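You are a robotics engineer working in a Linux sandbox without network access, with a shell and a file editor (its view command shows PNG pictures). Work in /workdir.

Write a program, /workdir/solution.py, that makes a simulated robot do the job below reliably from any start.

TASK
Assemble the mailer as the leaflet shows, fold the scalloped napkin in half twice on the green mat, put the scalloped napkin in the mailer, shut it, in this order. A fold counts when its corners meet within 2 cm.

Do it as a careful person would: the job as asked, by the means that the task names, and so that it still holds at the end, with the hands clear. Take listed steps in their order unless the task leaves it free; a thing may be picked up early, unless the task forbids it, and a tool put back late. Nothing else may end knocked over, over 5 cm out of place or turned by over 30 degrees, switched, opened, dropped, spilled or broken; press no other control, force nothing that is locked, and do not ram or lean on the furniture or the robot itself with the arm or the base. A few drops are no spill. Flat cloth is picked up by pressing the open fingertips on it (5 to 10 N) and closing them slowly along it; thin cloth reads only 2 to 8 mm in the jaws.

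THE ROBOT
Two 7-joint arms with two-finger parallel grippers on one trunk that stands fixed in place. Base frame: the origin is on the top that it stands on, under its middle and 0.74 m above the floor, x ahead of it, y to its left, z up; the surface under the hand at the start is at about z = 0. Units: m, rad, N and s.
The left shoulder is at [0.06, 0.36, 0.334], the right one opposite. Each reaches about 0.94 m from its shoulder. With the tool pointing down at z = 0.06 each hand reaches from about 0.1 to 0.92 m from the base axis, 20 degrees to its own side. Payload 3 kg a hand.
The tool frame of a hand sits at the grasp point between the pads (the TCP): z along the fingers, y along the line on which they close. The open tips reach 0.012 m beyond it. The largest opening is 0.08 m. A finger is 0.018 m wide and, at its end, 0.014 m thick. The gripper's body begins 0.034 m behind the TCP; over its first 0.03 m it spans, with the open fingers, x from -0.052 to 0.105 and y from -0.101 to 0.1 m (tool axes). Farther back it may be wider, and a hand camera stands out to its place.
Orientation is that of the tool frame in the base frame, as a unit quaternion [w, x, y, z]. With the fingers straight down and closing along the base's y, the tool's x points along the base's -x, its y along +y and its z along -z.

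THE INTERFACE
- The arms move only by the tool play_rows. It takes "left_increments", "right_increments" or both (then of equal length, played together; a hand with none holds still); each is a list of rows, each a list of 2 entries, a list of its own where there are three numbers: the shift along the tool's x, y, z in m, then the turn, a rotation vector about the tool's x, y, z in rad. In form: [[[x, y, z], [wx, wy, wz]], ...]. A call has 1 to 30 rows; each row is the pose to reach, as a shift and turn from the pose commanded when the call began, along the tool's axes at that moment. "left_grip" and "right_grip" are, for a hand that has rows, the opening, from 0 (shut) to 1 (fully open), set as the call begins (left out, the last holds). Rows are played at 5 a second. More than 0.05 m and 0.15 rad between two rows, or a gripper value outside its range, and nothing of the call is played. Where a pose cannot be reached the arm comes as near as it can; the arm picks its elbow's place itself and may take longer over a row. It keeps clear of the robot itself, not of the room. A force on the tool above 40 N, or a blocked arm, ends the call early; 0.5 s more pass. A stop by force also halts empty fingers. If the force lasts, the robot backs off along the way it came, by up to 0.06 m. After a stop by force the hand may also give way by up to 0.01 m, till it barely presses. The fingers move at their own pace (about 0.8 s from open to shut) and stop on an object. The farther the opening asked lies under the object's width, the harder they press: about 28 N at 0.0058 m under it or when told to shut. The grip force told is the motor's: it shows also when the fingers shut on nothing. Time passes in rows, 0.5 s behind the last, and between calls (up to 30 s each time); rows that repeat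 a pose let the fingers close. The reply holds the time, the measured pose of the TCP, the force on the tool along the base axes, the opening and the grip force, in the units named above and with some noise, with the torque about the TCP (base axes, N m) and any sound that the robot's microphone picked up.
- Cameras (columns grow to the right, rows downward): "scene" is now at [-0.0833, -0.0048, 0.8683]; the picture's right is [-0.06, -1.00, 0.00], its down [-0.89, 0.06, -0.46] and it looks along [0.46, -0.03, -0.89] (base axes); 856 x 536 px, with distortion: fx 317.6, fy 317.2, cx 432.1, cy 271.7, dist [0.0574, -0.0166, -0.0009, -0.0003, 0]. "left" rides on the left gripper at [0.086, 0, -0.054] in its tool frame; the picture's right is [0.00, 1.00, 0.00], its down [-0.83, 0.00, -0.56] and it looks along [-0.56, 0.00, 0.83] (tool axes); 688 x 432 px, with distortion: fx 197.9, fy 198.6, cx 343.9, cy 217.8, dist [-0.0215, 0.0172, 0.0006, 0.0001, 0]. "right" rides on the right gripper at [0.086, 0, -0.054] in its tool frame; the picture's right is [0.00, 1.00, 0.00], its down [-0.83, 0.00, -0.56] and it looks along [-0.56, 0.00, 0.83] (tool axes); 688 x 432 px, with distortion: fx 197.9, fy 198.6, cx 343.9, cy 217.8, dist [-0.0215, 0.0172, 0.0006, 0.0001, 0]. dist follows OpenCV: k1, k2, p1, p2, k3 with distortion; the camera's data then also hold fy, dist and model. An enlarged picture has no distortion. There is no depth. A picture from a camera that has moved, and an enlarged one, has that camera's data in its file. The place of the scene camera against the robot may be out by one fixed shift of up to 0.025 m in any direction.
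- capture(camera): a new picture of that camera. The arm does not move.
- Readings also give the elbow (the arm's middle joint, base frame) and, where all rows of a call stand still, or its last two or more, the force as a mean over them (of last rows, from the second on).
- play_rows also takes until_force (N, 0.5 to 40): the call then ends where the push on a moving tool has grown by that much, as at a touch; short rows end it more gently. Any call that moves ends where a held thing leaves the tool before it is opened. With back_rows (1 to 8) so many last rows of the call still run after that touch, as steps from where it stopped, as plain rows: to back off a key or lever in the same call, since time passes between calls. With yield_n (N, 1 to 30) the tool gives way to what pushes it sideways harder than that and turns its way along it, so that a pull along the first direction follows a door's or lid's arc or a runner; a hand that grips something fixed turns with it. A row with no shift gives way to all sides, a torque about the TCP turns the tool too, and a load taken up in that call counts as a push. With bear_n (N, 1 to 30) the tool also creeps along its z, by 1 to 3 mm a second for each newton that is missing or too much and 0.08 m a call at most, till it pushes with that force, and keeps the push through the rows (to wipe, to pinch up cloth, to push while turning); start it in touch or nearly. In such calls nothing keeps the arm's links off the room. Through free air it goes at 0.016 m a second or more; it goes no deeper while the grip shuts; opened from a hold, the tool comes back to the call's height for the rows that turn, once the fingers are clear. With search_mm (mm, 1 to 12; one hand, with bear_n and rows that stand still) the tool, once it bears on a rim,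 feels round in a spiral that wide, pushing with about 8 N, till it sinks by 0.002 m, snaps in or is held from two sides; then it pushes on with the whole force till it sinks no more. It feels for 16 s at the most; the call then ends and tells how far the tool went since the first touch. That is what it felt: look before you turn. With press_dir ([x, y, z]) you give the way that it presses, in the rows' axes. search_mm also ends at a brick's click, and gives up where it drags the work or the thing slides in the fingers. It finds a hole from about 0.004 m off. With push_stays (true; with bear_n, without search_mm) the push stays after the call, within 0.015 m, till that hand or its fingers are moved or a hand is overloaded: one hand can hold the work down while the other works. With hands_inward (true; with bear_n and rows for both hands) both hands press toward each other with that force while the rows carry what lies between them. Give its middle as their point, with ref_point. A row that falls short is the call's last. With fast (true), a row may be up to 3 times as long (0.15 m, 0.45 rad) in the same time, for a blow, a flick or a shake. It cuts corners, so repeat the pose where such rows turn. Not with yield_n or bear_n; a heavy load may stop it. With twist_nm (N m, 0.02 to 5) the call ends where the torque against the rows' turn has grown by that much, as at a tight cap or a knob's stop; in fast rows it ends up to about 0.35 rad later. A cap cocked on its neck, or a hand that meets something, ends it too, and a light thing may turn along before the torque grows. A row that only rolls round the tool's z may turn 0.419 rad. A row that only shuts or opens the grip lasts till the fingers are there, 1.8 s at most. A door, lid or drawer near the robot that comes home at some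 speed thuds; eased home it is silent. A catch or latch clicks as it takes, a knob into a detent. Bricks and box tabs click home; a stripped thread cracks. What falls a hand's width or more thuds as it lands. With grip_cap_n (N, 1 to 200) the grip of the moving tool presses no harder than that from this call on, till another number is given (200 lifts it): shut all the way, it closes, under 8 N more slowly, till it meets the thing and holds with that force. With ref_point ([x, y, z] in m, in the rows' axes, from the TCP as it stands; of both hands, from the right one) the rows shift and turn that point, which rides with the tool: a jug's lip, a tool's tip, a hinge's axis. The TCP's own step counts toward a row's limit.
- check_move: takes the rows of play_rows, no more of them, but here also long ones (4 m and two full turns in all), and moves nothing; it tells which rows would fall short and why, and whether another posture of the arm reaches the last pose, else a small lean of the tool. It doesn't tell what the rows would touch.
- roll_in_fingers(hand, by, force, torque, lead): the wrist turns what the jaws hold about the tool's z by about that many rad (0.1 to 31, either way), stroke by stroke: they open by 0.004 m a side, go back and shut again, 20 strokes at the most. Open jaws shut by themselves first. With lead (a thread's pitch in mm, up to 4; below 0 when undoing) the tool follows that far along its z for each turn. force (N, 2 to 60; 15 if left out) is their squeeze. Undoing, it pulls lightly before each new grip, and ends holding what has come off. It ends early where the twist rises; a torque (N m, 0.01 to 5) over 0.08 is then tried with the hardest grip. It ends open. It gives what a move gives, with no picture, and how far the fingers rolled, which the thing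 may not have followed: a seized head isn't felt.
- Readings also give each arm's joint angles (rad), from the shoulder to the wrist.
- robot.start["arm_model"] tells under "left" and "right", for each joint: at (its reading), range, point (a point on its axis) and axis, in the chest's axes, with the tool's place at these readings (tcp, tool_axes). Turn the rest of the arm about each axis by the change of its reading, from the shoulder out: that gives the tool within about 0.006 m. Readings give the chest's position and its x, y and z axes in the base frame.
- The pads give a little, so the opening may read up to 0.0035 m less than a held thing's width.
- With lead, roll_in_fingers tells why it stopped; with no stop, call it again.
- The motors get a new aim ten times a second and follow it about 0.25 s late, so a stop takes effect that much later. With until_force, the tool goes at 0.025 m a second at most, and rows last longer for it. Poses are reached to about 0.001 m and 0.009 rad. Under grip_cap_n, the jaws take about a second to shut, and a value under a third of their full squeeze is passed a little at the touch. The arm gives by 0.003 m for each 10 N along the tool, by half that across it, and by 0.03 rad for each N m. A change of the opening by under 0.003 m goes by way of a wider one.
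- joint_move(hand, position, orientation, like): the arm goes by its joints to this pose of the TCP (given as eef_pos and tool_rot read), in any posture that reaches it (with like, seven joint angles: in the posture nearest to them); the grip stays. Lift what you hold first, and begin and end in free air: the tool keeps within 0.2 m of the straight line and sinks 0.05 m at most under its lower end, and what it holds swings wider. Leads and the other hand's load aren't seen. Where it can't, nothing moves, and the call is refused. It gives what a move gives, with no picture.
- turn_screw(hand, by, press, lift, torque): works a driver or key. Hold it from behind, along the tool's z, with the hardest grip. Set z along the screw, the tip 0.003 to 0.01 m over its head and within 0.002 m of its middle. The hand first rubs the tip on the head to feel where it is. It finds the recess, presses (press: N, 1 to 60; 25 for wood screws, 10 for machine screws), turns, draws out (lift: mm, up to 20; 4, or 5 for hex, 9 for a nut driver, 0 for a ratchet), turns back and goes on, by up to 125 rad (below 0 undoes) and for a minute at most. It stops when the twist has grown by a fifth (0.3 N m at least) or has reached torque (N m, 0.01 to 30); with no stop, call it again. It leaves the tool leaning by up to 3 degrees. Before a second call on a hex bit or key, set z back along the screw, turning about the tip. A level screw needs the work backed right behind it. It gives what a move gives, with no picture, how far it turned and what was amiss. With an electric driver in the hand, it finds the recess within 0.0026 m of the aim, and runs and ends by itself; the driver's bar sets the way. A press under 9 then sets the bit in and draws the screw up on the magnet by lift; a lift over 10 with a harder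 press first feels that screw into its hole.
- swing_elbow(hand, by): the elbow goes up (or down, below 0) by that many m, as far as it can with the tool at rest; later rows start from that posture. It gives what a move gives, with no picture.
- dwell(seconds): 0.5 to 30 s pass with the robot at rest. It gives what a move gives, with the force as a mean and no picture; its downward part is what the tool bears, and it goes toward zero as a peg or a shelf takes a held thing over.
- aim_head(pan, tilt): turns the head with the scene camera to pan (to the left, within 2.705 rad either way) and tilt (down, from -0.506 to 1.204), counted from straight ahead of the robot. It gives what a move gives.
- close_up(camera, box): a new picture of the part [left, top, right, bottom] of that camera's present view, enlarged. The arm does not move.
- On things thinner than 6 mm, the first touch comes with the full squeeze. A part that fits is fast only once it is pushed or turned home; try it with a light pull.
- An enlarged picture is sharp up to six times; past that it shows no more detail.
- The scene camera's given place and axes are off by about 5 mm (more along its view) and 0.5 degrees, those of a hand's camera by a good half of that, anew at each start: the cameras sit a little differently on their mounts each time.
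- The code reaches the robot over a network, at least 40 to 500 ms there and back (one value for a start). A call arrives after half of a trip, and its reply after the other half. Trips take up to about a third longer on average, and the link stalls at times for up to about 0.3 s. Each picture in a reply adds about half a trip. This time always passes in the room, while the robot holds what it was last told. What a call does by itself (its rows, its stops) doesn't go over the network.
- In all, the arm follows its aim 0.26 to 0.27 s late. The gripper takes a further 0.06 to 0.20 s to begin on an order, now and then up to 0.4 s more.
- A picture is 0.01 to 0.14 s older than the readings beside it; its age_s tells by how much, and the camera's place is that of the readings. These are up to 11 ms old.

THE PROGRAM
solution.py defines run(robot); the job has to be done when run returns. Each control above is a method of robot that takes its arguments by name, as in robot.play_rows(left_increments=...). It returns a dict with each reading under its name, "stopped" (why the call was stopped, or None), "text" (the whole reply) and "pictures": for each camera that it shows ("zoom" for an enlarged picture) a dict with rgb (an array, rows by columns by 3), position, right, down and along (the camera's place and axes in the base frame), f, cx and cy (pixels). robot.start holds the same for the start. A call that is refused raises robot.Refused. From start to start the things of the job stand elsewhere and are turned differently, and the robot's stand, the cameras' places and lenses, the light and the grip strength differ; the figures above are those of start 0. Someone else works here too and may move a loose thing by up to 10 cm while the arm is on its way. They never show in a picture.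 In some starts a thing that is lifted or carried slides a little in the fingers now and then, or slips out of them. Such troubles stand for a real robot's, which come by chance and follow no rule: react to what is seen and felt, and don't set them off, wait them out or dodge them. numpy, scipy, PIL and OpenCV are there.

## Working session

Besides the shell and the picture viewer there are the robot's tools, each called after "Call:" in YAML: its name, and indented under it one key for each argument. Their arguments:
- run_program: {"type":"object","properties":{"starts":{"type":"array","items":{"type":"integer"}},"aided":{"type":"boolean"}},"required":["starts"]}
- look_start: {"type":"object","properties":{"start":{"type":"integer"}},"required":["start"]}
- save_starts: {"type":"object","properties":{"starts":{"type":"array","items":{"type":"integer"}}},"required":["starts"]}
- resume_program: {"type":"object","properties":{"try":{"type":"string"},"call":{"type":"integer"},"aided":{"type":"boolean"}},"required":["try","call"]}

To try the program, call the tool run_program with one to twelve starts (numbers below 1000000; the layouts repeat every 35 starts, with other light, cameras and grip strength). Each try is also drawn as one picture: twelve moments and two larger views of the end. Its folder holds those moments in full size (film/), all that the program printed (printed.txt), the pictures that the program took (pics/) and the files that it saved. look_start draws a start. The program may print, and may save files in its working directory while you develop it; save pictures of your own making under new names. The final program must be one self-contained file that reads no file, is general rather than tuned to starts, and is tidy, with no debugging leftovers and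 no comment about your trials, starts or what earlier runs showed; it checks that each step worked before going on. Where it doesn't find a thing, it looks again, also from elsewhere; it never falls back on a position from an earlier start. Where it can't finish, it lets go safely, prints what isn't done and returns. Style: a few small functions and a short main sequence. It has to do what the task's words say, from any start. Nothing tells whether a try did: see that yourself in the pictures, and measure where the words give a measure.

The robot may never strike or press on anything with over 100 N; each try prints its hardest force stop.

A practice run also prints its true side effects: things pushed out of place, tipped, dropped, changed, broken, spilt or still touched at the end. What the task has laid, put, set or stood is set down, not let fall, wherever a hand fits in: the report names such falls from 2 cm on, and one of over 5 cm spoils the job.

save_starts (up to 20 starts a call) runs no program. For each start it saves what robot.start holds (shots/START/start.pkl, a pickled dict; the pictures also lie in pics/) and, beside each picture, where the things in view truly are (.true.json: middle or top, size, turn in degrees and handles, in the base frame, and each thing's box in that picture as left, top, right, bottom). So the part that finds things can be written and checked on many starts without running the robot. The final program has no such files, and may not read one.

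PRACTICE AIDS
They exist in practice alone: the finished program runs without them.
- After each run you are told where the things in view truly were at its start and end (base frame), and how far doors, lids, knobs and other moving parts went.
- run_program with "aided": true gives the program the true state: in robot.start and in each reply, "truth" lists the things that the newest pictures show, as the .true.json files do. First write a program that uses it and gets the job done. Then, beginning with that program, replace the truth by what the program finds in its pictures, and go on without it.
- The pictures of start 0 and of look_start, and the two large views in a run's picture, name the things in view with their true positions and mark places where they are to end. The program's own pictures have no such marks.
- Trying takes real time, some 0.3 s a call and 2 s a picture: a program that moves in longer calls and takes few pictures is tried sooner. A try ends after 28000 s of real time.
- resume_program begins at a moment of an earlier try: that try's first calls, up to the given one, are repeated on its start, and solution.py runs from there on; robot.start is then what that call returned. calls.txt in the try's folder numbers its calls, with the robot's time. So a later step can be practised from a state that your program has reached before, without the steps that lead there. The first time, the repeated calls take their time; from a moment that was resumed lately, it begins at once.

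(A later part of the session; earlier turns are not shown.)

```bash
cd /workdir; cat src/box.py
```

```text
# ---------------------------------------------------------------- assembling the mailer

SQUARE = 82          # a fold counts as square from this angle on


def sweep(start, end, step=6):
    return np.linspace(start, end, int(abs(end - start) / step) + 2)


def hold_down(rig, hand, touching, newtons=14, opening=0.08):
    travel(rig, hand, shift(z=0.015) @ touching, opening)
    rig.press(hand, touching, newtons)


def hold_side(rig, hand, side, lean=0):
    """Press on a flat side wall; a hand that leans out has its camera outside."""
    touching = tool((0.185, -0.005, CARD), 0 if lean else 180, lean, 0, (HALF, 0, 0))
    hold_down(rig, hand, rig.box @ mirror(touching, side))


def let_up(rig, hand, height=0.06):
    rig.go(hand, shift(z=0.008) @ rig.aim[hand], speed=0.03)
    rig.go(hand, shift(z=height) @ rig.aim[hand])


def take_front_wall(rig, hand='left', side=-1):
    """Grip the front wall upright near its end on `side`, leaning out of the other hand's way."""
    def at(y, z):
        return shift(y=y) @ spin(ACROSS, 5, (0, -WALL_Y, 0)) @ mirror(tool((0.066, -WALL_Y, z), 0, 15, 0), side)
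    if rig.holder == (hand, side):
        return
    early, low = -0.01 * (rig.folds['front'] < 70), 0.032 if rig.packed else 0.018
    travel(rig, hand, rig.box @ at(early, 0.065), grip=0.08 if early else 0.03)
    rig.go(hand, rig.box @ at(early, 0.011 if early else low), speed=0.08)
    if early:
        rig.go(hand, rig.box @ at(0, 0.011), grip=0.06, speed=0.02)
        rig.go(hand, rig.aim[hand], grip=0.03, rest=1)
        rig.go(hand, rig.box @ at(0, low + 0.002), grip=0, speed=0.01)
        rig.go(hand, rig.box @ at(0, low), speed=0.01)
    rig.grasp(hand, 'the front wall')
    rig.holder, rig.held, rig.folds['front'] = (hand, side), at(0, low), 85


def hold_front_wall(rig, hand, side, newtons=10):
    take_front_wall(rig, hand, side)
    rig.go(hand, shift(z=-0.0004 * newtons) @ rig.box @ rig.held, speed=0.01)


def let_go(rig):
    if rig.holder:
        hand, rig.holder = rig.holder[0], None
        rig.go(hand, rig.box @ rig.held, speed=0.02)
        rig.folds['front'] = 86 if max(rig.folds['outer', 1], rig.folds['outer', -1]) > 45 else 52
        release(rig, hand, 0.08 if rig.folds['front'] < 70 else 0.03)


def release(rig, hand, opening=0.08, back=0.05):
    rig.set_grip(hand, opening)
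    rig.go(hand, rig.aim[hand] @ shift(z=-back), speed=0.1)


def slide_box(rig, path):
    rig.go(rig.holder[0], *[place @ rig.held for place in [rig.box] + path], speed=0.08, rate=0.5, rest=1)
    rig.box = path[-1]


def edge_grips():
    """Pairs of hand poses in which the flat blank is clamped between the shut fingers, by opposite edges."""
    pairs = [[(x, y, 0), (-x, y, 180)] for x, y in ((.1255, .245), (.177, .105), (.177, -.105), (.1985, 0))]
    pairs += [[(x, .13, 90), (x, -.13, 270)] for x in (.137, -.137)]
    return [{hand: tool((x, y, 0.001), out + 90 - 90 * sign, point=(-sign * HALF, 0, 0))
             for hand, (x, y, out), sign in zip(HANDS, pair[::order], signs)}
            for pair in pairs for order in (1, -1) for signs in ((1, 1), (1, -1), (-1, 1), (-1, -1))]


def carry_blank(rig, grip, path):
    outward = (grip['left'] - grip['right'])[:3, 3]
    outward /= np.linalg.norm(outward)

    def hands(places, out, z=0.):
        return {hand: [place @ shift(*side * out * outward + z * UP) @ grip[hand] for place in places]
                for hand, side in zip(HANDS, (1, -1))}
    for hand, (pose,) in hands([rig.box], 0.01, 0.02).items():
        travel(rig, hand, pose, grip=0)
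    rig.move(hands([rig.box], 0.01, 0.003), speed=0.05, rest=2)
    for hand in HANDS:
        rig.settle(hand)
    rig.move(hands([rig.box], 0.01), speed=0.02)
    for out in np.arange(0, -0.0035, -0.0006):
        rig.move(hands([rig.box], out), speed=0.015, rest=2)
        if (rig.force('left') - rig.force('right')) @ rig.box[:3, :3] @ outward > 5:
            break
    rig.move(hands([rig.box] + path, out), speed=0.05, rate=0.2, rest=1)
    rig.box = path[-1]
    rig.move(hands([rig.box], 0.008), speed=0.02)
    rig.move(hands([rig.box], 0.008, 0.05))


def edge_pose(first, second, lean=0., overlap=0.):
    """Open fingers at a flap's edge (frame: y into the flap); each is given as (advance, height)."""
    (y1, z1), (y2, z2) = first, second
    span = 0.08 + THICK
    return (shift(0, (y1 + y2) / 2, (z1 + z2) / 2 + 0.07 * abs(z1 - z2))
            @ spin(UP, np.degrees((y1 - y2) / span))
            @ spin((0, -1, 0), np.degrees((z1 - z2) / span))
            @ tool((0, 0, 0), -90, lean, -90, (-HALF, 0, -overlap)))


def walk_edge_up(rig, hand, edge, push=6, low=0.0014, high=0.015):
    """Get the edge of a flat flap onto the faces of the fingers; returns the edge frame as felt.

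    One finger lifts the edge by friction, the other stays low and takes it over.
    """
    start = edge @ edge_pose((-0.004, low), (-0.008, low))
    travel(rig, hand, shift(z=0.02) @ start, grip=0.08)
    rig.go(hand, shift(z=0.003) @ start, speed=0.05, rest=2)
    rig.settle(hand)
    rig.go(hand, start, speed=0.02)
    edge, inward = edge @ shift(y=-0.004), edge[:3, 1]
    leaning = [((0, z), (0, z), lean, (z - 0.002 - 2 * HALF * sin(lean)) / cos(lean))
               for lean, z in zip((8, 16, 24, 32), np.linspace(high, 0.018, 4))]
    for steps, rest in (([((0, low), (-0.004, low))], 8),
                        ([((0, high), (-0.004, low)), ((0, high), (0, low)), ((-0.004, high), (0, low))], 1),
                        ([((-0.004, 0.002), (0, 0.002)), ((0, 0.002), (0, 0.002))] + leaning, 1)):
        poses = [edge @ edge_pose(*step) for step in steps]
        rig.go(hand, *poses, speed=0.006, rate=0.2 if len(steps) > 3 else 0.08, rest=rest, bear_n=push,
               press_dir=(rig.aim[hand][:3, :3].T @ inward).tolist())
        edge = edge @ shift(y=(rig.aim[hand] - poses[-1])[:3, 3] @ inward)
    return edge


def raise_front_wall(rig, facing=180):
    hold_down(rig, 'right', rig.box @ tool((0, 0.04, CARD + 0.0533 * sin(5.5)), facing, 5.5, 90), 18)
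    edge = walk_edge_up(rig, 'left', rig.box @ flat(0, -WALL_Y - WALL, 0))
    arc = [(WALL * (1 - cos(t)) + 0.003, 0.012 + WALL * sin(t)) for t in (10, 18, 26, 35, 50, 70, 90)]
    rig.go('left', *[edge @ edge_pose(p, p, 35, 0.007) for p in arc], speed=0.02, rate=0.3, rest=2)
    rig.go('left', shift(*-0.045 * edge[:3, 1]) @ rig.aim['left'], speed=0.04)
    rig.folds['front'] = 48
    let_up(rig, 'right')


def lid_arc(box, start, end):
    """Poses of a hand behind the lid that take it from one slope to another."""
    poses = []
    for slope in sweep(start, end):
        r = LID_REACH - np.interp(slope, (15, 30, 60, 112, 135, 155), (0.004, 0.01, 0.02, 0.03, 0.11, 0.14))
        lean = np.interp(slope, (15, 45, 100, 130, 155), (5, 12, 20, 20, 15))
        poses.append(box @ tool((0, WALL_Y + r * cos(slope), r * sin(slope)), 90, lean, 90, (-HALF, 0, 0)))
    return poses


def raise_back_wall(rig, x=0.07, lean=12, angle=58):
    """Break the back crease by swinging the base up round it."""
    def swung(start, end):
        return [rig.box @ shift(0, 2 * WALL_Y - 0.171 * cos(t) - 0.002 * (1 - sin(t)), 0.171 * sin(t)) @ rig.held
                for t in sweep(start, end)]
    take_front_wall(rig)
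    hold_down(rig, 'right', rig.box @ tool((x, 0.11, CARD), 90, lean, 90, (HALF, 0, 0)), 15, 0)
    rig.go('left', *swung(0, angle), speed=0.08, rest=1)
    rig.call('dwell', seconds=3)
    rig.go('left', *swung(angle, 34), speed=0.1)
    rig.go('right', shift(z=0.008) @ rig.aim['right'], speed=0.03)
    rig.go('right', rig.box @ shift(0.03, 0.03, 0.12) @ np.linalg.inv(rig.box) @ rig.aim['right'])
    rig.go('left', *swung(34, 0), speed=0.1, rest=1, folding={'back': 26})


def crease_back_wall(rig, hand, side, lean, angle=145):
    hold_side(rig, other(hand), side, lean)
    start = rig.folds['back'] - 11
    travel(rig, hand, lid_arc(rig.box, start, start)[0], grip=0.05)
    rig.go(hand, *lid_arc(rig.box, start, angle), speed=0.12, rest=1, folding={'back': angle})
    rig.call('dwell', seconds=4)
    rig.go(hand, *lid_arc(rig.box, angle, 65), speed=0.12, rest=1, folding={'back': 78, 'lid': 8})
    let_up(rig, other(hand))


def fold_ear(rig, hand, side, end):
    """Fold an ear of the front (`end` -1) or back (1) wall far enough that it stays square."""
    name = 'back ear' if end > 0 else 'front ear'
    wall = panel_poses(np.eye(4), rig.folds)[name.split()[0]]

    def pusher(t, clear=0.):
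        ear = wall @ spin((0, -1, 0), t, (0.095, 0, CARD / 2))
        normal = -ear[:3, 2]
        if end > 0:
            pose, along = tool((0, 0, 0), np.interp(t, (10, 110, 150), (0, -75, -95)), 12, -65), 0.068
        else:
            pose, along = tool((0, 0, 0), 0, 10, 40), 0.05
        corners = [pose[:3, :3] @ (x, y * (THICK + 0.25 * z), -z) for x in (-HALF, HALF) for y in (-1, 1)
                   for z in (0, 0.018)]
        stand_off = CARD / 2 + clear - min(corner @ normal for corner in corners)
        at = apply(ear, (0.095 + np.interp(t, (0, 140), (along, 0.043)), end * (WALL_Y + 0.018), CARD / 2))
        return rig.box @ mirror(shift(*at + stand_off * normal) @ pose, side)
    first, last = rig.folds[name, side], 161 if end > 0 else 157
    start = pusher(first - 3, 0.008)
    travel(rig, hand, shift(*0.025 * side * (end > 0) * rig.box[:3, 0]) @ start, grip=0)
    rig.go(hand, start, *[pusher(t) for t in sweep(first, last, 10)], speed=0.06, rest=1)
    rig.call('dwell', seconds=3)
    rig.go(hand, *[pusher(t) for t in sweep(last, 80, 10)], speed=0.08)
    rig.go(hand, shift(*0.02 * side * (end > 0) * rig.box[:3, 0] + 0.05 * UP) @ rig.aim[hand])
    rig.folds[name, side] = 90


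def fold_ears(rig, hand, side):
    hold_front_wall(rig, other(hand), -side)
    for end, name in ((-1, 'front ear'), (1, 'back ear')):
        if rig.folds[name, side] < SQUARE:
            fold_ear(rig, hand, side, end)


def close_side(rig, hand, side):
    """Stand a side wall up, roll its inner wall over the ears and pinch the tabs home."""
    def pusher(x, z, lean, across):
        """The point of the finger ends that lies `across` from the hand's middle, inward, is at (x, z)."""
        return rig.box @ mirror(tool((x, -0.046, z), -90, lean, 0, (0, across, 0)), side)

    def on_arc(t, opening=0.):
        r = np.interp(t, (7, 40), (0.087, 0.083))
        return pusher(0.098 + r * cos(t), CARD / 2 + r * sin(t), 20, opening / 2 + THICK)

    def on_inner_wall(bend, along):
        x = 0.098 - 0.0067 * sin(bend / 2) - along * sin(bend) + CARD / 2 * cos(bend)
        z = 0.0498 + 0.0067 * cos(bend / 2) + along * cos(bend) + CARD / 2 * sin(bend)
        return pusher(x, z, 20, wide / 2 + THICK)
    holder, wide = other(hand), 0.05
    hold_front_wall(rig, holder, -side)
    held, pressing = rig.box @ rig.held, rig.aim[holder]
    far = 0.098 if rig.folds['outer', -side] > 45 else 0.2
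    roll = spin(rig.box[:3, 1], -side * np.degrees(0.048 / (0.2 + far)), apply(rig.box, (-side * far, 0, 0)))
    travel(rig, hand, shift(*0.035 * side * rig.box[:3, 0] + 0.004 * UP) @ on_arc(7), grip=0)
    rig.go(holder, held, roll @ held, speed=0.04, rate=0.15, rest=1)
    rig.go(hand, on_arc(7), speed=0.04, rest=1)
    rig.go(holder, held, pressing, speed=0.02, rate=0.1, rest=1)
    rig.go(hand, *[on_arc(t) for t in sweep(7, 52)], speed=0.04, rest=1)
    rig.go(hand, *[on_arc(t, wide) for t in sweep(66, 88)], grip=wide, speed=0.04, rest=1)
    rig.go(hand, *[on_inner_wall(t, 0.026 + t / 7000) for t in sweep(10, 70, 10)], speed=0.03, rest=1)
    rig.go(hand, pusher(0.119, 0.038, 20, -wide / 2), speed=0.02)
    rig.go(hand, pusher(0.102, 0.036, 10, -0.018), pusher(0.083, 0.033, 0, 0), grip=0.036, speed=0.02)
    for z in (0.033, 0.018, 0.013, 0.02, 0.016):
        rig.go(hand, pusher(0.088, z, 0, 0), pusher(0.0935, z, 0, 0), speed=0.025)
        rig.set_grip(hand, 0, rest=3)
        home = rig.width(hand) < 0.0115 and click_home(rig, hand)
        rig.go(hand, pusher(0.0935, z, 0, 0), grip=0.027, grip_cap_n=200, rest=2, speed=0.025)
        if home:
            break
    rig.go(hand, pusher(0.0935, 0.075, 0, 0), speed=0.1)
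    if home:
        rig.clicked.add(side)
    rig.folds.update({(name, side): angle for name, angle in (
        ('outer', 89.5), ('top', 79), ('inner', 100), ('front ear', 90), ('back ear', 90))})
    rig.folds['back'] = 86


def click_home(rig, hand):
    """With a side wall pinched lightly, draw its inner layer down till the tabs are heard."""
    rig.go(hand, rig.aim[hand], grip=0, grip_cap_n=12, rest=2)
    for _ in range(3):
        if rig.heard('click') or rig.force(hand)[2] > 28:
            break
        rig.go(hand, shift(z=-0.004) @ rig.aim[hand], speed=0.01, rest=1)
    return rig.heard('click')


# ---------------------------------------------------------------- the lid
# Lid frame: origin on its hinge, z along it, y out of its top; its tilt is 0 upright and 90 shut.

LID = 0.1697


def lid_frame(tilt):
    return shift(0, 0.089, 0.0495) @ spin(ACROSS, tilt)


def lid_tilt(rig):
    return rig.folds['back'] + rig.folds['lid'] - 90


def fold_wing(rig, hand, side, lean=45, facing=0, angle=105):
    def gripping(t, back=0.):
        pose = spin(UP, -t, (0.087, 0, 0)) @ tool((0.104, 0, 0.132), facing, lean, 0) @ shift(z=-back)
        return rig.box @ lid_frame(lid_tilt(rig)) @ mirror(pose, side)
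    hold_front_wall(rig, other(hand), -side)
    travel(rig, hand, gripping(0, 0.045), grip=0.05)
    rig.go(hand, gripping(0), speed=0.08)
    rig.grasp(hand, 'a flap of the lid')
    rig.go(hand, *[gripping(t) for t in sweep(0, angle, 8)], rest=1, folding={('wing', side): angle})
    rig.call('dwell', seconds=3)
    rig.go(hand, *[gripping(t) for t in sweep(angle, 60, 8)], folding={('wing', side): 60})
    release(rig, hand, 0.03, 0.045)


def fold_tuck(rig, hand, side, lean=0, facing=0, angle=100):
    def gripping(t, back=0.):
        pose = spin(ACROSS, t, (0, 0, LID)) @ tool((0.03, 0, LID + 0.011), facing, lean, 0) @ shift(z=-back)
        return rig.box @ lid_frame(lid_tilt(rig)) @ mirror(pose, side)
    hold_front_wall(rig, other(hand), -side)
    travel(rig, hand, gripping(0, 0.045), grip=0.06)
    rig.go(hand, gripping(0), speed=0.08)
    rig.grasp(hand, 'a flap of the lid')
    rig.go(hand, *[gripping(t) for t in sweep(0, angle, 8)], rest=1, folding={'tuck': angle})
    rig.call('dwell', seconds=3)
    rig.go(hand, *[gripping(t) for t in sweep(angle, 58, 8)], folding={'tuck': 58})
    release(rig, hand, 0.03, 0.045)


def lower_lid(rig, pitch=55, lean=45, end=78, stay=63):
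    """Clamp the wings in with both hands and bring the lid down till the side walls hold them."""
    def clamps(tilt, out=0., sink=0.):
        pose = (shift(0.085 + out, -0.002, 0.135 - sink) @ spin(UP, -6) @ spin(ACROSS, -pitch)
                @ tool((0, 0, 0), 0, lean, 0, (-HALF, 0, 0)))
        return {hand: rig.box @ lid_frame(tilt) @ mirror(pose, side) for hand, side in zip(HANDS, (-1, 1))}

    def both(stages, **options):
        rig.move({hand: [stage[hand] for stage in stages] for hand in HANDS}, **options)
    start = lid_tilt(rig)
    for hand in HANDS:
        travel(rig, hand, clamps(start, 0.04)[hand], grip=0)
    both([clamps(start, 0.02), clamps(start)], speed=0.02, rest=1, folding={('wing', 1): 90, ('wing', -1): 90})
    both([clamps(t, 0, np.interp(t, (start, start + 5, 45), (0, 0.002, 0.001))) for t in sweep(start, end, 4)],
         speed=0.05, rest=1, folding={'lid': end + 4})
    rig.call('dwell', seconds=5)
    both([clamps(t) for t in sweep(end, stay, 4)], speed=0.05, rest=1, folding={'lid': stay})
    both([clamps(stay, 0.015)], speed=0.02)
    both([clamps(stay, 0.04), clamps(20, 0.04)], speed=0.12)


def tuck_in(rig, hand, side, stop_lean=30, stop_nod=18, lean=21):
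    """With the other hand as a stop behind the mailer, curl the tuck in behind the front wall and press the lid shut."""
    def curling(tilt, out=0.):
        pose = tool((0.012, -0.166 - out, -0.018), 180, 32, -90, (0, -0.02, 0), lean)
        return rig.box @ lid_frame(tilt) @ mirror(spin(ACROSS, -90) @ pose, side)

    def on_lid(z):
        return rig.box @ mirror(tool((0.005, -0.07, z), 180, 0, 0, (HALF, 0.0266, 0), lean), side)
    stop = rig.box @ mirror(tool((0.02, 0.092, 0.029), 90, stop_lean, 0, (-HALF, 0, 0), stop_nod), side)
    travel(rig, other(hand), shift(*0.012 * rig.box[:3, 1]) @ stop, grip=0.04)
    rig.go(other(hand), stop, speed=0.03)
    travel(rig, hand, curling(50, 0.022), grip=0.04)
    rig.go(hand, *[curling(t, 0.022) for t in sweep(50, 68)], speed=0.05, rest=1, folding={'lid': 72})
    rig.go(hand, curling(68), speed=0.03, rest=1, folding={'tuck': 102})
    rig.go(hand, *[curling(t) for t in sweep(68, 80, 3)], speed=0.02, rest=1, folding={'lid': 84})
    rig.go(hand, curling(80, 0.015), on_lid(0.11), speed=0.05)
    rig.go(hand, on_lid(0.06), speed=0.04)
    rig.press(hand, on_lid(0.0511), 8)
    rig.call('dwell', seconds=4)
    let_up(rig, hand)
    rig.go(other(hand), shift(*0.015 * rig.box[:3, 1]) @ stop, speed=0.05)
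    rig.folds.update(lid=90, tuck=90)
```

```bash
cd /workdir; cat src/napkin.py src/main.py dev/aid.py dev/c1.py dev/mk.sh
```

```text
# ---------------------------------------------------------------- the napkin

CLOTH = 0.004         # height of its top on the mat
QUARTER = 0.1225      # side of the napkin when folded twice


def pinch(rig, hand, spot, opening, firm=True):
    """Press the open fingers on the cloth at `spot` and close them along it."""
    for attempt in range(5):
        rig.go(hand, shift(z=0.004) @ spot, shift(z=0.0005) @ spot, speed=0.05, grip=opening, rest=1)
        try:
            if firm and attempt < 2:
                for grip in ({}, {hand: 0.001}):
                    rig.play({hand: [rig.aim[hand]] * 4}, grip, {'bear_n': 6}, again=0)
                rig.go(hand, shift(z=0.003) @ spot, rest=1)
            else:
                rig.play({hand: [shift(z=z / 1000) @ spot for z in (-2, -2, -2, 3, 8)]}, {hand: 0.001}, {}, again=0)
        except Failed:
            pass
        rig.go(hand, shift(z=0.008) @ spot, rest=1)
        if 0.0013 < rig.width(hand) < 0.0045:
            return
    raise Failed('the napkin could not be pinched')


def lay(rig, spots, way, length, opening=0.014):
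    """Let hanging cloth down along `way` from where the hands end, at `spots`, and leave it."""
    rig.move({hand: [shift(*(length + 0.01) * (1 - sin(t)) * way + ((length - 0.003) * cos(t) + 0.003) * UP) @ spot
                     for t in range(0, 91, 15)] for hand, spot in spots.items()}, speed=0.06, rest=1)
    rig.move({hand: [shift(*0.003 * UP - opening / 2 * way) @ rig.aim[hand]] for hand in spots},
             grip=dict.fromkeys(spots, opening), rest=3)
    rig.move({hand: [shift(z=0.05) @ rig.aim[hand]] for hand in spots}, speed=0.06)


def fold_by_ridge(rig, napkin, opening=0.028, length=0.105):
    """Lift the open napkin by its middle line, so that the halves hang together, and lay it down."""
    spots = {hand: napkin @ tool((0, 0.085 * side, CLOTH), 90 * side, nod=15, point=(HALF, 0, 0))
             for hand, side in (('right', -1), ('left', 1))}
    for hand, spot in spots.items():
        travel(rig, hand, shift(z=0.02) @ spot, opening)
    for hand, spot in spots.items():
        pinch(rig, hand, spot, opening, hand == 'right')
    far = napkin[:3, 0]
    rig.move({hand: [shift(*out * far + z * UP) @ spot
                     for out, z in ((0, 0.03), (0.3 * length, 0.8 * length), (length + 0.01, length + 0.03))]
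              for hand, spot in spots.items()}, speed=0.1, rest=4)
    lay(rig, spots, far, length)


def fold_over(rig, start, end, inset=0.055, opening=0.044, short=0.04):
    """Take the left end of the halved napkin over, so that its corners at `start` meet those at `end`."""
    span = np.linalg.norm(end - start)
    frame = flat(*start[:2], heading(end - start)) @ shift(y=-inset)

    def hand(along, z, lean=0):
        return frame @ tool((along, 0, z + THICK * sin(lean)), 270, lean, 0)
    travel(rig, 'left', hand(0.009, 0.024), opening)
    pinch(rig, 'left', hand(0.009, CLOTH), opening)
    rig.go('left', *[hand(0.009 + t * (span - short - 0.009), CLOTH * (1 + t) + z, lean) for t, z, lean in (
        (0, .009, 0), (.06, .027, 0), (.25, .052, 4), (.5, .06, 12), (.75, .045, 20), (.92, .018, 20), (1, 0, 20))],
        speed=0.08, rest=1)
    rig.go('left', hand(span - short + 0.01, 0.013), grip=0.04, rest=2)
    rig.go('left', *[hand(span - short + by, z) for by, z in ((.055, .013), *[(.06, .0055)] * 3, (.06, .013))],
           speed=0.04)
    rig.go('left', shift(z=0.03) @ rig.aim['left'], speed=0.06)


def pick_napkin(rig, quarter, opening=0.044):
    """Lift the folded napkin by its second fold; `quarter` has its origin at the loose corners."""
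    spot = quarter @ tool((-0.055, 0.11, CLOTH), 180)
    travel(rig, 'right', shift(z=0.02) @ spot, opening)
    pinch(rig, 'right', spot, opening)
    rig.go('right', shift(*0.15 * UP - 0.1 * quarter[:3, 1]) @ spot, speed=0.1, rest=2)


def lay_in_box(rig, side, nod=8, length=0.095):
    spot = rig.box @ tool((-0.052 * side, -0.008, 0.012), 270, nod=nod)
    way = side * rig.box[:3, 0]
    travel(rig, 'right', shift(*(length + 0.01) * way + 0.19 * UP) @ spot)
    lay(rig, {'right': spot}, way, length - 0.006)
    rig.go('right', shift(*0.06 * UP - 0.04 * rig.box[:3, 1]) @ rig.aim['right'])


# ---------------------------------------------------------------- the job

ATTEMPTS = 3


def approach(rig, step):
    """Bring the first hand of `step` over its place and look; tells whether the mailer is still where it was."""
    trial = Rehearsal(rig)
    step(trial)
    if trial.holder and trial.holder == rig.holder:
        return True
    if rig.holder:
        let_go(rig)
    hand, balls = swept(rig, step)
    stand_clear(rig, other(hand), balls)
    before, first = rig.box, trial.moments[0][1]
    travel(rig, hand, before @ shift(z=max(0., 0.14 - first[2, 3])) @ first)
    look(rig)
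    return np.dot(gap(before, rig.box), (1, 0.15)) < 0.025


def move_box(rig, grip, path):
    def sliding(rig):
        take_front_wall(rig, *grip)
        slide_box(rig, [rig.box @ place for place in relative])
    relative = [np.linalg.inv(rig.box) @ place for place in path]
    if approach(rig, sliding):
        stand_clear(rig, other(grip[0]), np.concatenate([swept(rig, sliding)[1]] + [
            as_balls(card_points(place, rig.folds, 0.06)) for place in path[2::3]]))
        take_front_wall(rig, *grip)
        slide_box(rig, path)
        look(rig)


def make_room(rig, ways, yaws):
    """Slide the mailer to where one of the `ways` of doing a step has room, and return that way."""
    for _ in range(4):
        way, grip, path = best_place(rig, ways, yaws)
        if not grip or rig.folds['lid'] >= 45:
            break
        move_box(rig, grip, path)
    return way


def place_blank(rig, ways, yaws):
    """The same for the flat blank, which takes both hands."""
    places = np.array([flat(x, rig.mat[1] - y, yaw) for x in np.arange(0.3, 0.5, 0.03)
                       for y in np.arange(0.32, 0.48, 0.03) for yaw in yaws])
    spare = np.max([step_gap(rig, way, places) for way in ways], 0)
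    places, enough = places[spare >= spare.max() - 0.005], spare.max() - 0.012
    for _ in range(5):
        here = [step_gap(rig, way, rig.box[None])[0] for way in ways]
        if max(here) > enough:
            break
        order = np.argsort([np.dot(gap(rig.box, place), (1, 0.2)) for place in places])
        grip, path = best_carry(rig, places[order[[0, len(order) // 4, len(order) // 2]]])
        if approach(rig, lambda rig: carry_blank(rig, grip, [rig.box])):
            carry_blank(rig, grip, path)
            look(rig)
    return ways[np.argmax(here)]


def achieve(rig, what, done, step, yaws, *variants):
    """Do `step` until `done` is seen to hold."""
    ways = [lambda rig, variant=variant: step(rig, *variant) for variant in variants]
    tries = 0
    while not done(rig.folds):
        tries += 1
        if tries > ATTEMPTS:
            raise Failed(what)
        try:
            place = make_room if rig.folds['front'] > 30 else place_blank
            way = place(rig, ways, range(yaws[0], yaws[1] + 1, 10))
            if approach(rig, way):
                way(rig)
            else:
                tries -= 0.7
        except Failed as trouble:
            print('%s: %s' % (what, trouble))
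            back_off(rig)
        look(rig)


def back_off(rig):
    """Open the hands where they are and lift them."""
    rig.holder = None
    rig.move({hand: [shift(z=0.003) @ rig.aim[hand]] for hand in HANDS}, grip=dict.fromkeys(HANDS, 0.04), rest=4)
    rig.move({hand: [shift(z=max(0., 0.14 - rig.aim[hand][2, 3])) @ rig.aim[hand]] for hand in HANDS}, speed=0.08)


def assemble(rig):
    achieve(rig, 'raise the front wall', lambda f: f['front'] > 35, raise_front_wall, (150, 220), (180,), (0,))
    achieve(rig, 'raise the back wall', lambda f: f['back'] > 16, raise_back_wall, (180, 240), ())
    achieve(rig, 'stand the back wall up', lambda f: f['back'] > 66, crease_back_wall, (150, 230),
            *[('right', side, lean) for side in (1, -1) for lean in (1, 18)])
    for hand, side, yaws in (('right', 1, (220, 290)), ('left', -1, (270, 320))):
        achieve(rig, 'fold the ears in', lambda f: min(f['front ear', side], f['back ear', side]) >= SQUARE,
                fold_ears, yaws, (hand, side))
    for hand, side in (('left', -1), ('right', 1)):
        achieve(rig, 'close the side walls', lambda f: side in rig.clicked and f['outer', side] > 75,
                close_side, (240, 310), (hand, side))
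    for side, yaws in ((1, (270, 310)), (-1, (120, 170))):
        achieve(rig, 'fold the wings', lambda f: f['wing', side] > 45, fold_wing, yaws,
                ('right', side, 45), ('right', side, 38))
    achieve(rig, 'fold the tuck', lambda f: f['tuck'] > 45, fold_tuck, (120, 300),
            *[('right', side, 15, 180) for side in (1, -1)])


def shut_lid(rig, pitch, lean):
    if rig.folds['lid'] < 45:
        lower_lid(rig, pitch, lean)
        look(rig)
    if rig.folds['lid'] >= 45:
        tuck_in(rig, 'left', 1)


def rest(rig):
    """Both hands away from the mat and the mailer."""
    things = np.concatenate([as_balls(card_points(rig.box, rig.folds)),
                             [(*rig.mat + (x, y), z, 0.12) for x in (-.1, 0, .1) for y in (-.1, 0, .1) for z in (0, .2)]])
    for hand in HANDS:
        stand_clear(rig, hand, things)


def fold_and_pack(rig):
    rig.keep_off = 0.11
    way = make_room(rig, [lambda rig, side=side: lay_in_box(rig, side) for side in (1, -1)], range(230, 301, 10))
    rig.keep_off = 0.
    let_go(rig)
    rest(rig)
    look(rig)
    fold_by_ridge(rig, see_open_napkin(rig))
    rest(rig)
    fold_over(rig, *see_halved_napkin(rig))
    rest(rig)
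    pick_napkin(rig, see_folded_napkin(rig))
    way(rig)
    rig.packed = True
    look(rig)


def shut(rig):
    achieve(rig, 'shut the lid', lambda f: f['lid'] > 84, shut_lid, (260, 290), (62, 45), (68, 45), (66, 52))
    rest(rig)


# ---------------------------------------------------------------- dev aids
import pickle,sys
np.set_printoptions(precision=3,suppress=True,linewidth=200)
MOCK=None
NAME={'front':'front wall','back':'back wall','lid':'lid','tuck':'tuck flap'}
for _s,_n in((1,'right'),(-1,'left')):
    for _k,_v in(('front ear','front ear'),('back ear','back ear'),('outer','outer wall'),('top','wall top'),('inner','inner wall'),('wing','lid wing')): NAME[_k,_s]=_n+' '+_v
def short(k): return k[0].upper() if isinstance(k,str) else 'rl'[k[1]<0]+k[0][0]
def log(*a): open('log.txt','a').write(' '.join(map(str,a))+'\n')
def caller():
    f=sys._getframe(2)
    while f.f_code.co_name in('play','move','go','set_grip','press','call','grasp','swing_to','travel'): f=f.f_back
    return '%s:%d'%(f.f_code.co_name,f.f_lineno-f.f_code.co_firstlineno)
class Dev(Rig):
    spare=None; errs=False
    def __init__(s,robot):
        s.T={}; s.n=0; s.looks=0; s.shown={}; s.stops=[]; s.note(robot.start); Rig.__init__(s,robot); s.cams=dict(robot.start.get('pictures') or {})
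        s.arms={h:Arm(robot.start if 'arm_model' in robot.start else START0,h) for h in HANDS}
    def note(s,r):
        for t in r.get('truth') or []: s.T[t['name']]=dict(t,n=s.n)
    def call(s,name,**k):
        s.n+=1; r=Rig.call(s,name,**k); s.note(r); s.cams.update(r.get('pictures') or {})
        if MOCK: return r
        extra=[l for l in r.get('text','').split('\n') if l and not l.startswith(('clock','left_','right_','chest','head','stops so far','picture','left joints','right joints'))]
        if r.get('stopped'): s.stops.append('#%d %s'%(s.n,caller()))
        if name not in('capture','close_up'):
            b=[s.arms[h].balls(posture(s,h)) for h in HANDS]; g=apart(b[0][:,8:],b[1][:,:19])[0]; g=min(g,apart(b[0][:,8:19],b[1][:,19:])[0])
            if g<.025: extra.insert(0,'gap%.0f'%(1000*g))
            if s.errs:
              for h in HANDS:
                rows=k.get(h+'_increments'); want=apply(s.aim[h],rows[-1][0]) if rows else vec(*k['position']) if k.get('hand')==h else None
                if want is not None: extra.insert(0,'e'+h[0]+str(np.round(1000*(s.pose(h)[:3,3]-want),1).tolist()).replace(' ',''))
            log('#%d %.0fs'%(s.n,s.now['clock']),caller(),s.changes(),*['%s%s w%.1f'%(h[0].upper(),str(np.round(s.force(h)).astype(int).tolist()).replace(' ',''),1000*s.width(h)) for h in HANDS if np.linalg.norm(s.force(h))>1.5 or h+'_grip' in k],' | '.join(extra)[:150])
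        return r
    def changes(s):
        m=s.T.get('mailer'); out=''
        if m:
            cur={'M':(*np.round(np.array(m['centre'])*1000).astype(int).tolist(),int(m['yaw'])%360,m.get('tilt'))}
            cur.update({short(k):int(round(s.T['mailer '+v]['now'])) for k,v in NAME.items() if 'mailer '+v in s.T})
            for k,v in cur.items():
                if (s.shown.get(k)!=v if k=='M' else abs(s.shown.get(k,0)-v)>1): out+=' %s=%s'%(k,str(v).replace(' ','')); s.shown[k]=v
        return out
    def snap(s,c='scene'): return s.call('capture',camera=c)['pictures'][c]
    def zoom(s,points,c='scene'):
        cam=s.cams.get(c) or s.snap(c)
        P=np.array(points)-cam['position']; z=P@cam['along']; x,y=P@cam['right']/z,P@cam['down']/z; g=1+.05*(x*x+y*y); u=np.c_[cam['cx']+cam['f']*x*g,cam['cy']+cam['f']*y*g]
        H,W=cam['rgb'].shape[:2]
        return s.call('close_up',camera=c,box=[int(x) for x in np.clip(np.r_[u.min(0)-22,u.max(0)+22],0,(W,H,W,H))])['pictures']['zoom']
    def true_state(s,since=-1):
        folds={k:s.T['mailer '+v]['now'] for k,v in NAME.items() if s.T.get('mailer '+v,{'n':-2})['n']>=since}
        m=s.T['mailer']; box=flat(*m['centre'][:2],m['yaw']); P=panel_poses(np.eye(4),{**s.folds,**folds}); A=[(0,0)]; B=[m['centre'][:2]]
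        for k in folds:
            t=s.T['mailer '+NAME[k]]; par,cr,way,_=PANELS[k]
            if t['n']>=m['n'] and (par=='base' or k in(('top',1),('top',-1),('inner',1),('inner',-1),'lid','tuck') and abs(t['pivot'][2]-.002)<.0011): A.append(cr); B.append(t['pivot'][:2])
        A,B=np.array(A,float),np.array(B); a,b=A-A.mean(0),B-B.mean(0)
        if len(A)>2:
            yaw=m['yaw']+np.clip(wrap(np.degrees(np.arctan2((a[:,0]*b[:,1]-a[:,1]*b[:,0]).sum(),(a*b).sum()))-m['yaw']),-.5,.5); box=flat(*m['centre'][:2],yaw)
        return box,folds
    def setup(s):
        if 'green mat' not in s.T or 'mailer leaflet' not in s.T or 'mailer' not in s.T: s.snap()
        s.mat=vec(*s.T['green mat']['top'][:2]); l=s.T.get('mailer leaflet',{'centre':[s.mat[0]+.265,s.mat[1]-.02]})['centre']; s.leaflet=(l[0]-.097,l[1]-.215)
        s.box,f=s.true_state(); s.folds.update(f)
        if MOCK:
            def extra(m,w,h,b):
                P=as_balls(card_points(s.box,s.folds,.06))
                if len(P) and not w.startswith(('slide_box','crease_back','raise_back')): m.log(w,h[0]+' card',apart(b[:13],P)+.01)
            MOCK.extra=extra
def aided_look(rig):
    if isinstance(rig,Rehearsal): return
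    if MOCK: MOCK.t+=1.8; return
    n=rig.n+1; pics={'scene':rig.zoom(card_points(rig.box,rig.folds))}; pics.update({h:rig.snap(h) for h in HANDS})
    box,folds=rig.true_state(n)
    for p in pics.values(): p['rgb']=cv2.imencode('.jpg',p['rgb'],[1,96])[1]
    rig.looks+=1
    pickle.dump(dict(pics=pics,where=sys._getframe(1).f_code.co_name,step=getattr(rig,'step',''),n=n,now={k:v for k,v in rig.now.items() if k not in('pictures','truth')},guess=(rig.box,dict(rig.folds)),truth=(box,folds),T=rig.T,holder=rig.holder,mat=rig.mat,
        arm={k:rig.robot.start.get(k,START0[k]) for k in START0}),open('look%03d.pkl'%rig.looks,'wb'))
    far,turn=gap(rig.box,box); log('   look %d moved %.0fmm %.1fdeg'%(rig.looks,far*1000,np.degrees(turn)),rig.changes())
    rig.box=box; rig.folds.update(folds)
    if rig.holder:
        held=np.linalg.inv(box)@rig.aim[rig.holder[0]]; rig.held=shift(z=rig.held[2,3]-held[2,3])@held
look=aided_look
def corners(rig,tag):
    if MOCK: return np.array([(*rig.mat+p,0) for p in {'open':((-.13,.12),(-.13,-.12),(.12,-.12),(.12,.12)),'half':((.09,.12),(.09,-.12),(.09,-.12),(.09,.12))}.get(tag,[(.09,-.13)]*4)])
    pic=rig.zoom([(*rig.mat+(x,y),0) for x in(-.14,.14) for y in(-.14,.14)]); t=rig.T['scalloped napkin']; C=np.array(t['own_corners'])
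    pic['rgb']=cv2.imencode('.jpg',pic['rgb'],[1,96])[1]; pickle.dump(dict(pic=pic,T=rig.T),open('nap_%s_%d.pkl'%(tag,rig.n),'wb'))
    if tag!='open': print('#%d'%rig.n,tag,str(np.round((C-[*rig.mat,0])*1000).astype(int).tolist()).replace(' ',''),'span %.0f'%(1000*np.linalg.norm(C[:,None]-C,axis=2).max()))
    return C
def see_open_napkin(rig):
    C=corners(rig,'open'); return flat(*rig.T['scalloped napkin']['centre'][:2],heading(C[2]+C[3]-C[0]-C[1]))
def see_halved_napkin(rig):
    C=corners(rig,'half'); return C[[0,3]].mean(0),C[[1,2]].mean(0)
def see_folded_napkin(rig):
    C=corners(rig,'quarter'); return flat(*C[[1,2]].mean(0)[:2],0)
_travel=travel
def travel(rig,hand,goal,grip=None):
    rig.spare=1; _travel(rig,hand,goal,grip)
    if not isinstance(rig,Rehearsal) and rig.spare<0.012: (print if MOCK else log)('     route spare %s %.3f'%(hand,rig.spare),sys._getframe(1).f_code.co_name,goal[:3,3])
_best_place=best_place
def best_place(rig,ways,yaws):
    way,grip,path=_best_place(rig,ways,yaws); (print if MOCK else log)('==',rig.step,way.__defaults__[0],np.array(rig.spare),grip,[(*np.round(t[:2,3]-[0,rig.mat[1]],2).tolist(),round(heading(t[:,0])%360)) for t in path[-1:]]); return way,grip,path
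_achieve=achieve
def achieve(rig,what,done,step,yaws,*variants):
    rig.step=step.__name__; tries=[]
    def counted(r,*a):
        if not isinstance(r,Rehearsal): tries.append(r.n); log('-- %s%s at call %d'%(rig.step,a,r.n))
        return step(r,*a)
    try: _achieve(rig,what,done,counted,yaws,*variants)
    finally:
        if not MOCK: print(rig.step[:12]+str(tries).replace(' ',''),end=' ')
    rig.step='pack'
def guarded(f):
    def g(robot):
        r=Dev(robot); r.step=''
        try: f(r)
        except Failed as e: print('\nFAILED',e)
        print('stops',*r.stops)
    return g
START0={'arm_model': {'left': {'at': [0.21607, -0.05044, 0.10263, 2.11569, 0.00576, 1.076, 0.31625], 'range': [[-2.86234, 2.86234], [-1.72788, 1.72788], [-2.86234, 2.86234], [0.10472, 3.03687], [-2.86234, 2.86234], [-0.57596, 3.12414], [-3.64774, 2.07694]], 'point': [[0.06, 0.36, 0.0], [0.06, 0.36, 0.0], [0.0445, 0.3634, 0.3156], [0.1227, 0.3376, 0.3198], [0.481, 0.22, 0.2101], [0.481, 0.22, 0.2101], [0.5647, 0.1927, 0.1031]], 'axis': [[0.0, 0.0, -1.0], [0.2143, 0.9768, 0.0], [0.0492, -0.0108, -0.9987], [0.3132, 0.9497, 0.0052], [-0.8366, 0.2733, 0.4748], [0.3106, 0.9506, 0.0001], [-0.0001, -0.0001, 1.0]], 'slides': [False, False, False, False, False, False, False], 'tcp': [0.5647, 0.1927, 0.0031], 'tool_axes': [[-1.0, -0.0004, -0.0001], [-0.0004, 1.0, 0.0001], [0.0001, 0.0001, -1.0]]}, 'right': {'at': [0.08412, -0.47927, 0.14434, 2.53457, 0.07522, 1.08333, 0.17663], 'range': [[-2.86234, 2.86234], [-1.72788, 1.72788], [-2.86234, 2.86234], [0.10472, 3.03687], [-2.86234, 2.86234], [-0.57596, 3.12414], [-3.64774, 2.07694]], 'point': [[0.06, -0.36, 0.0], [0.06, -0.36, 0.0], [-0.0852, -0.3722, 0.2804], [-0.014, -0.3543, 0.3181], [0.3568, -0.2817, 0.2109], [0.3568, -0.2817, 0.2109], [0.4434,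 -0.2662, 0.1039]], 'axis': [[0.0, 0.0, 1.0], [-0.084, 0.9965, 0.0], [-0.4594, -0.0387, 0.8874], [-0.2103, 0.9754, -0.0663], [0.8697, 0.1556, -0.4685], [-0.1761, 0.9844, 0.0], [-0.0001, 0.0, -1.0]], 'slides': [False, False, False, False, False, False, False], 'tcp': [0.4434, -0.2662, 0.0039], 'tool_axes': [[-1.0, -0.0004, 0.0001], [-0.0004, 1.0, 0.0], [-0.0001, 0.0, -1.0]]}}, 'chest position': [0.0, -0.0001, 0.334]}

def survey(rig):
    rig.go('left',shift(-.04,0,.05)@rig.aim['left'])
    look(rig)
    target=apply(rig.box,(0,.03,0))
    for hand,sides in(('right',((260,240,280),(110,130,90))),('left',((200,180,220),(50,70,30)))):
        stand_clear(rig,other(hand),np.array([(*target[:2],z,.2) for z in(.1,.3,.5)]))
        for facings in sides:
            go_to_view(rig,hand,target,facings); look(rig)
@guarded
def run(r):
    r.setup(); survey(r); assemble(r); print(); fold_and_pack(r); corners(r,'packed'); shut(r); look(r); print(r.changes())
#!/bin/bash
# usage: mk.sh file...  -> solution.py = sources + aid + files
cd /workdir; cat src/core.py src/card.py src/plan.py src/box.py src/napkin.py $(ls src/see.py 2>/dev/null) src/main.py dev/aid.py "$@" > solution.py
```

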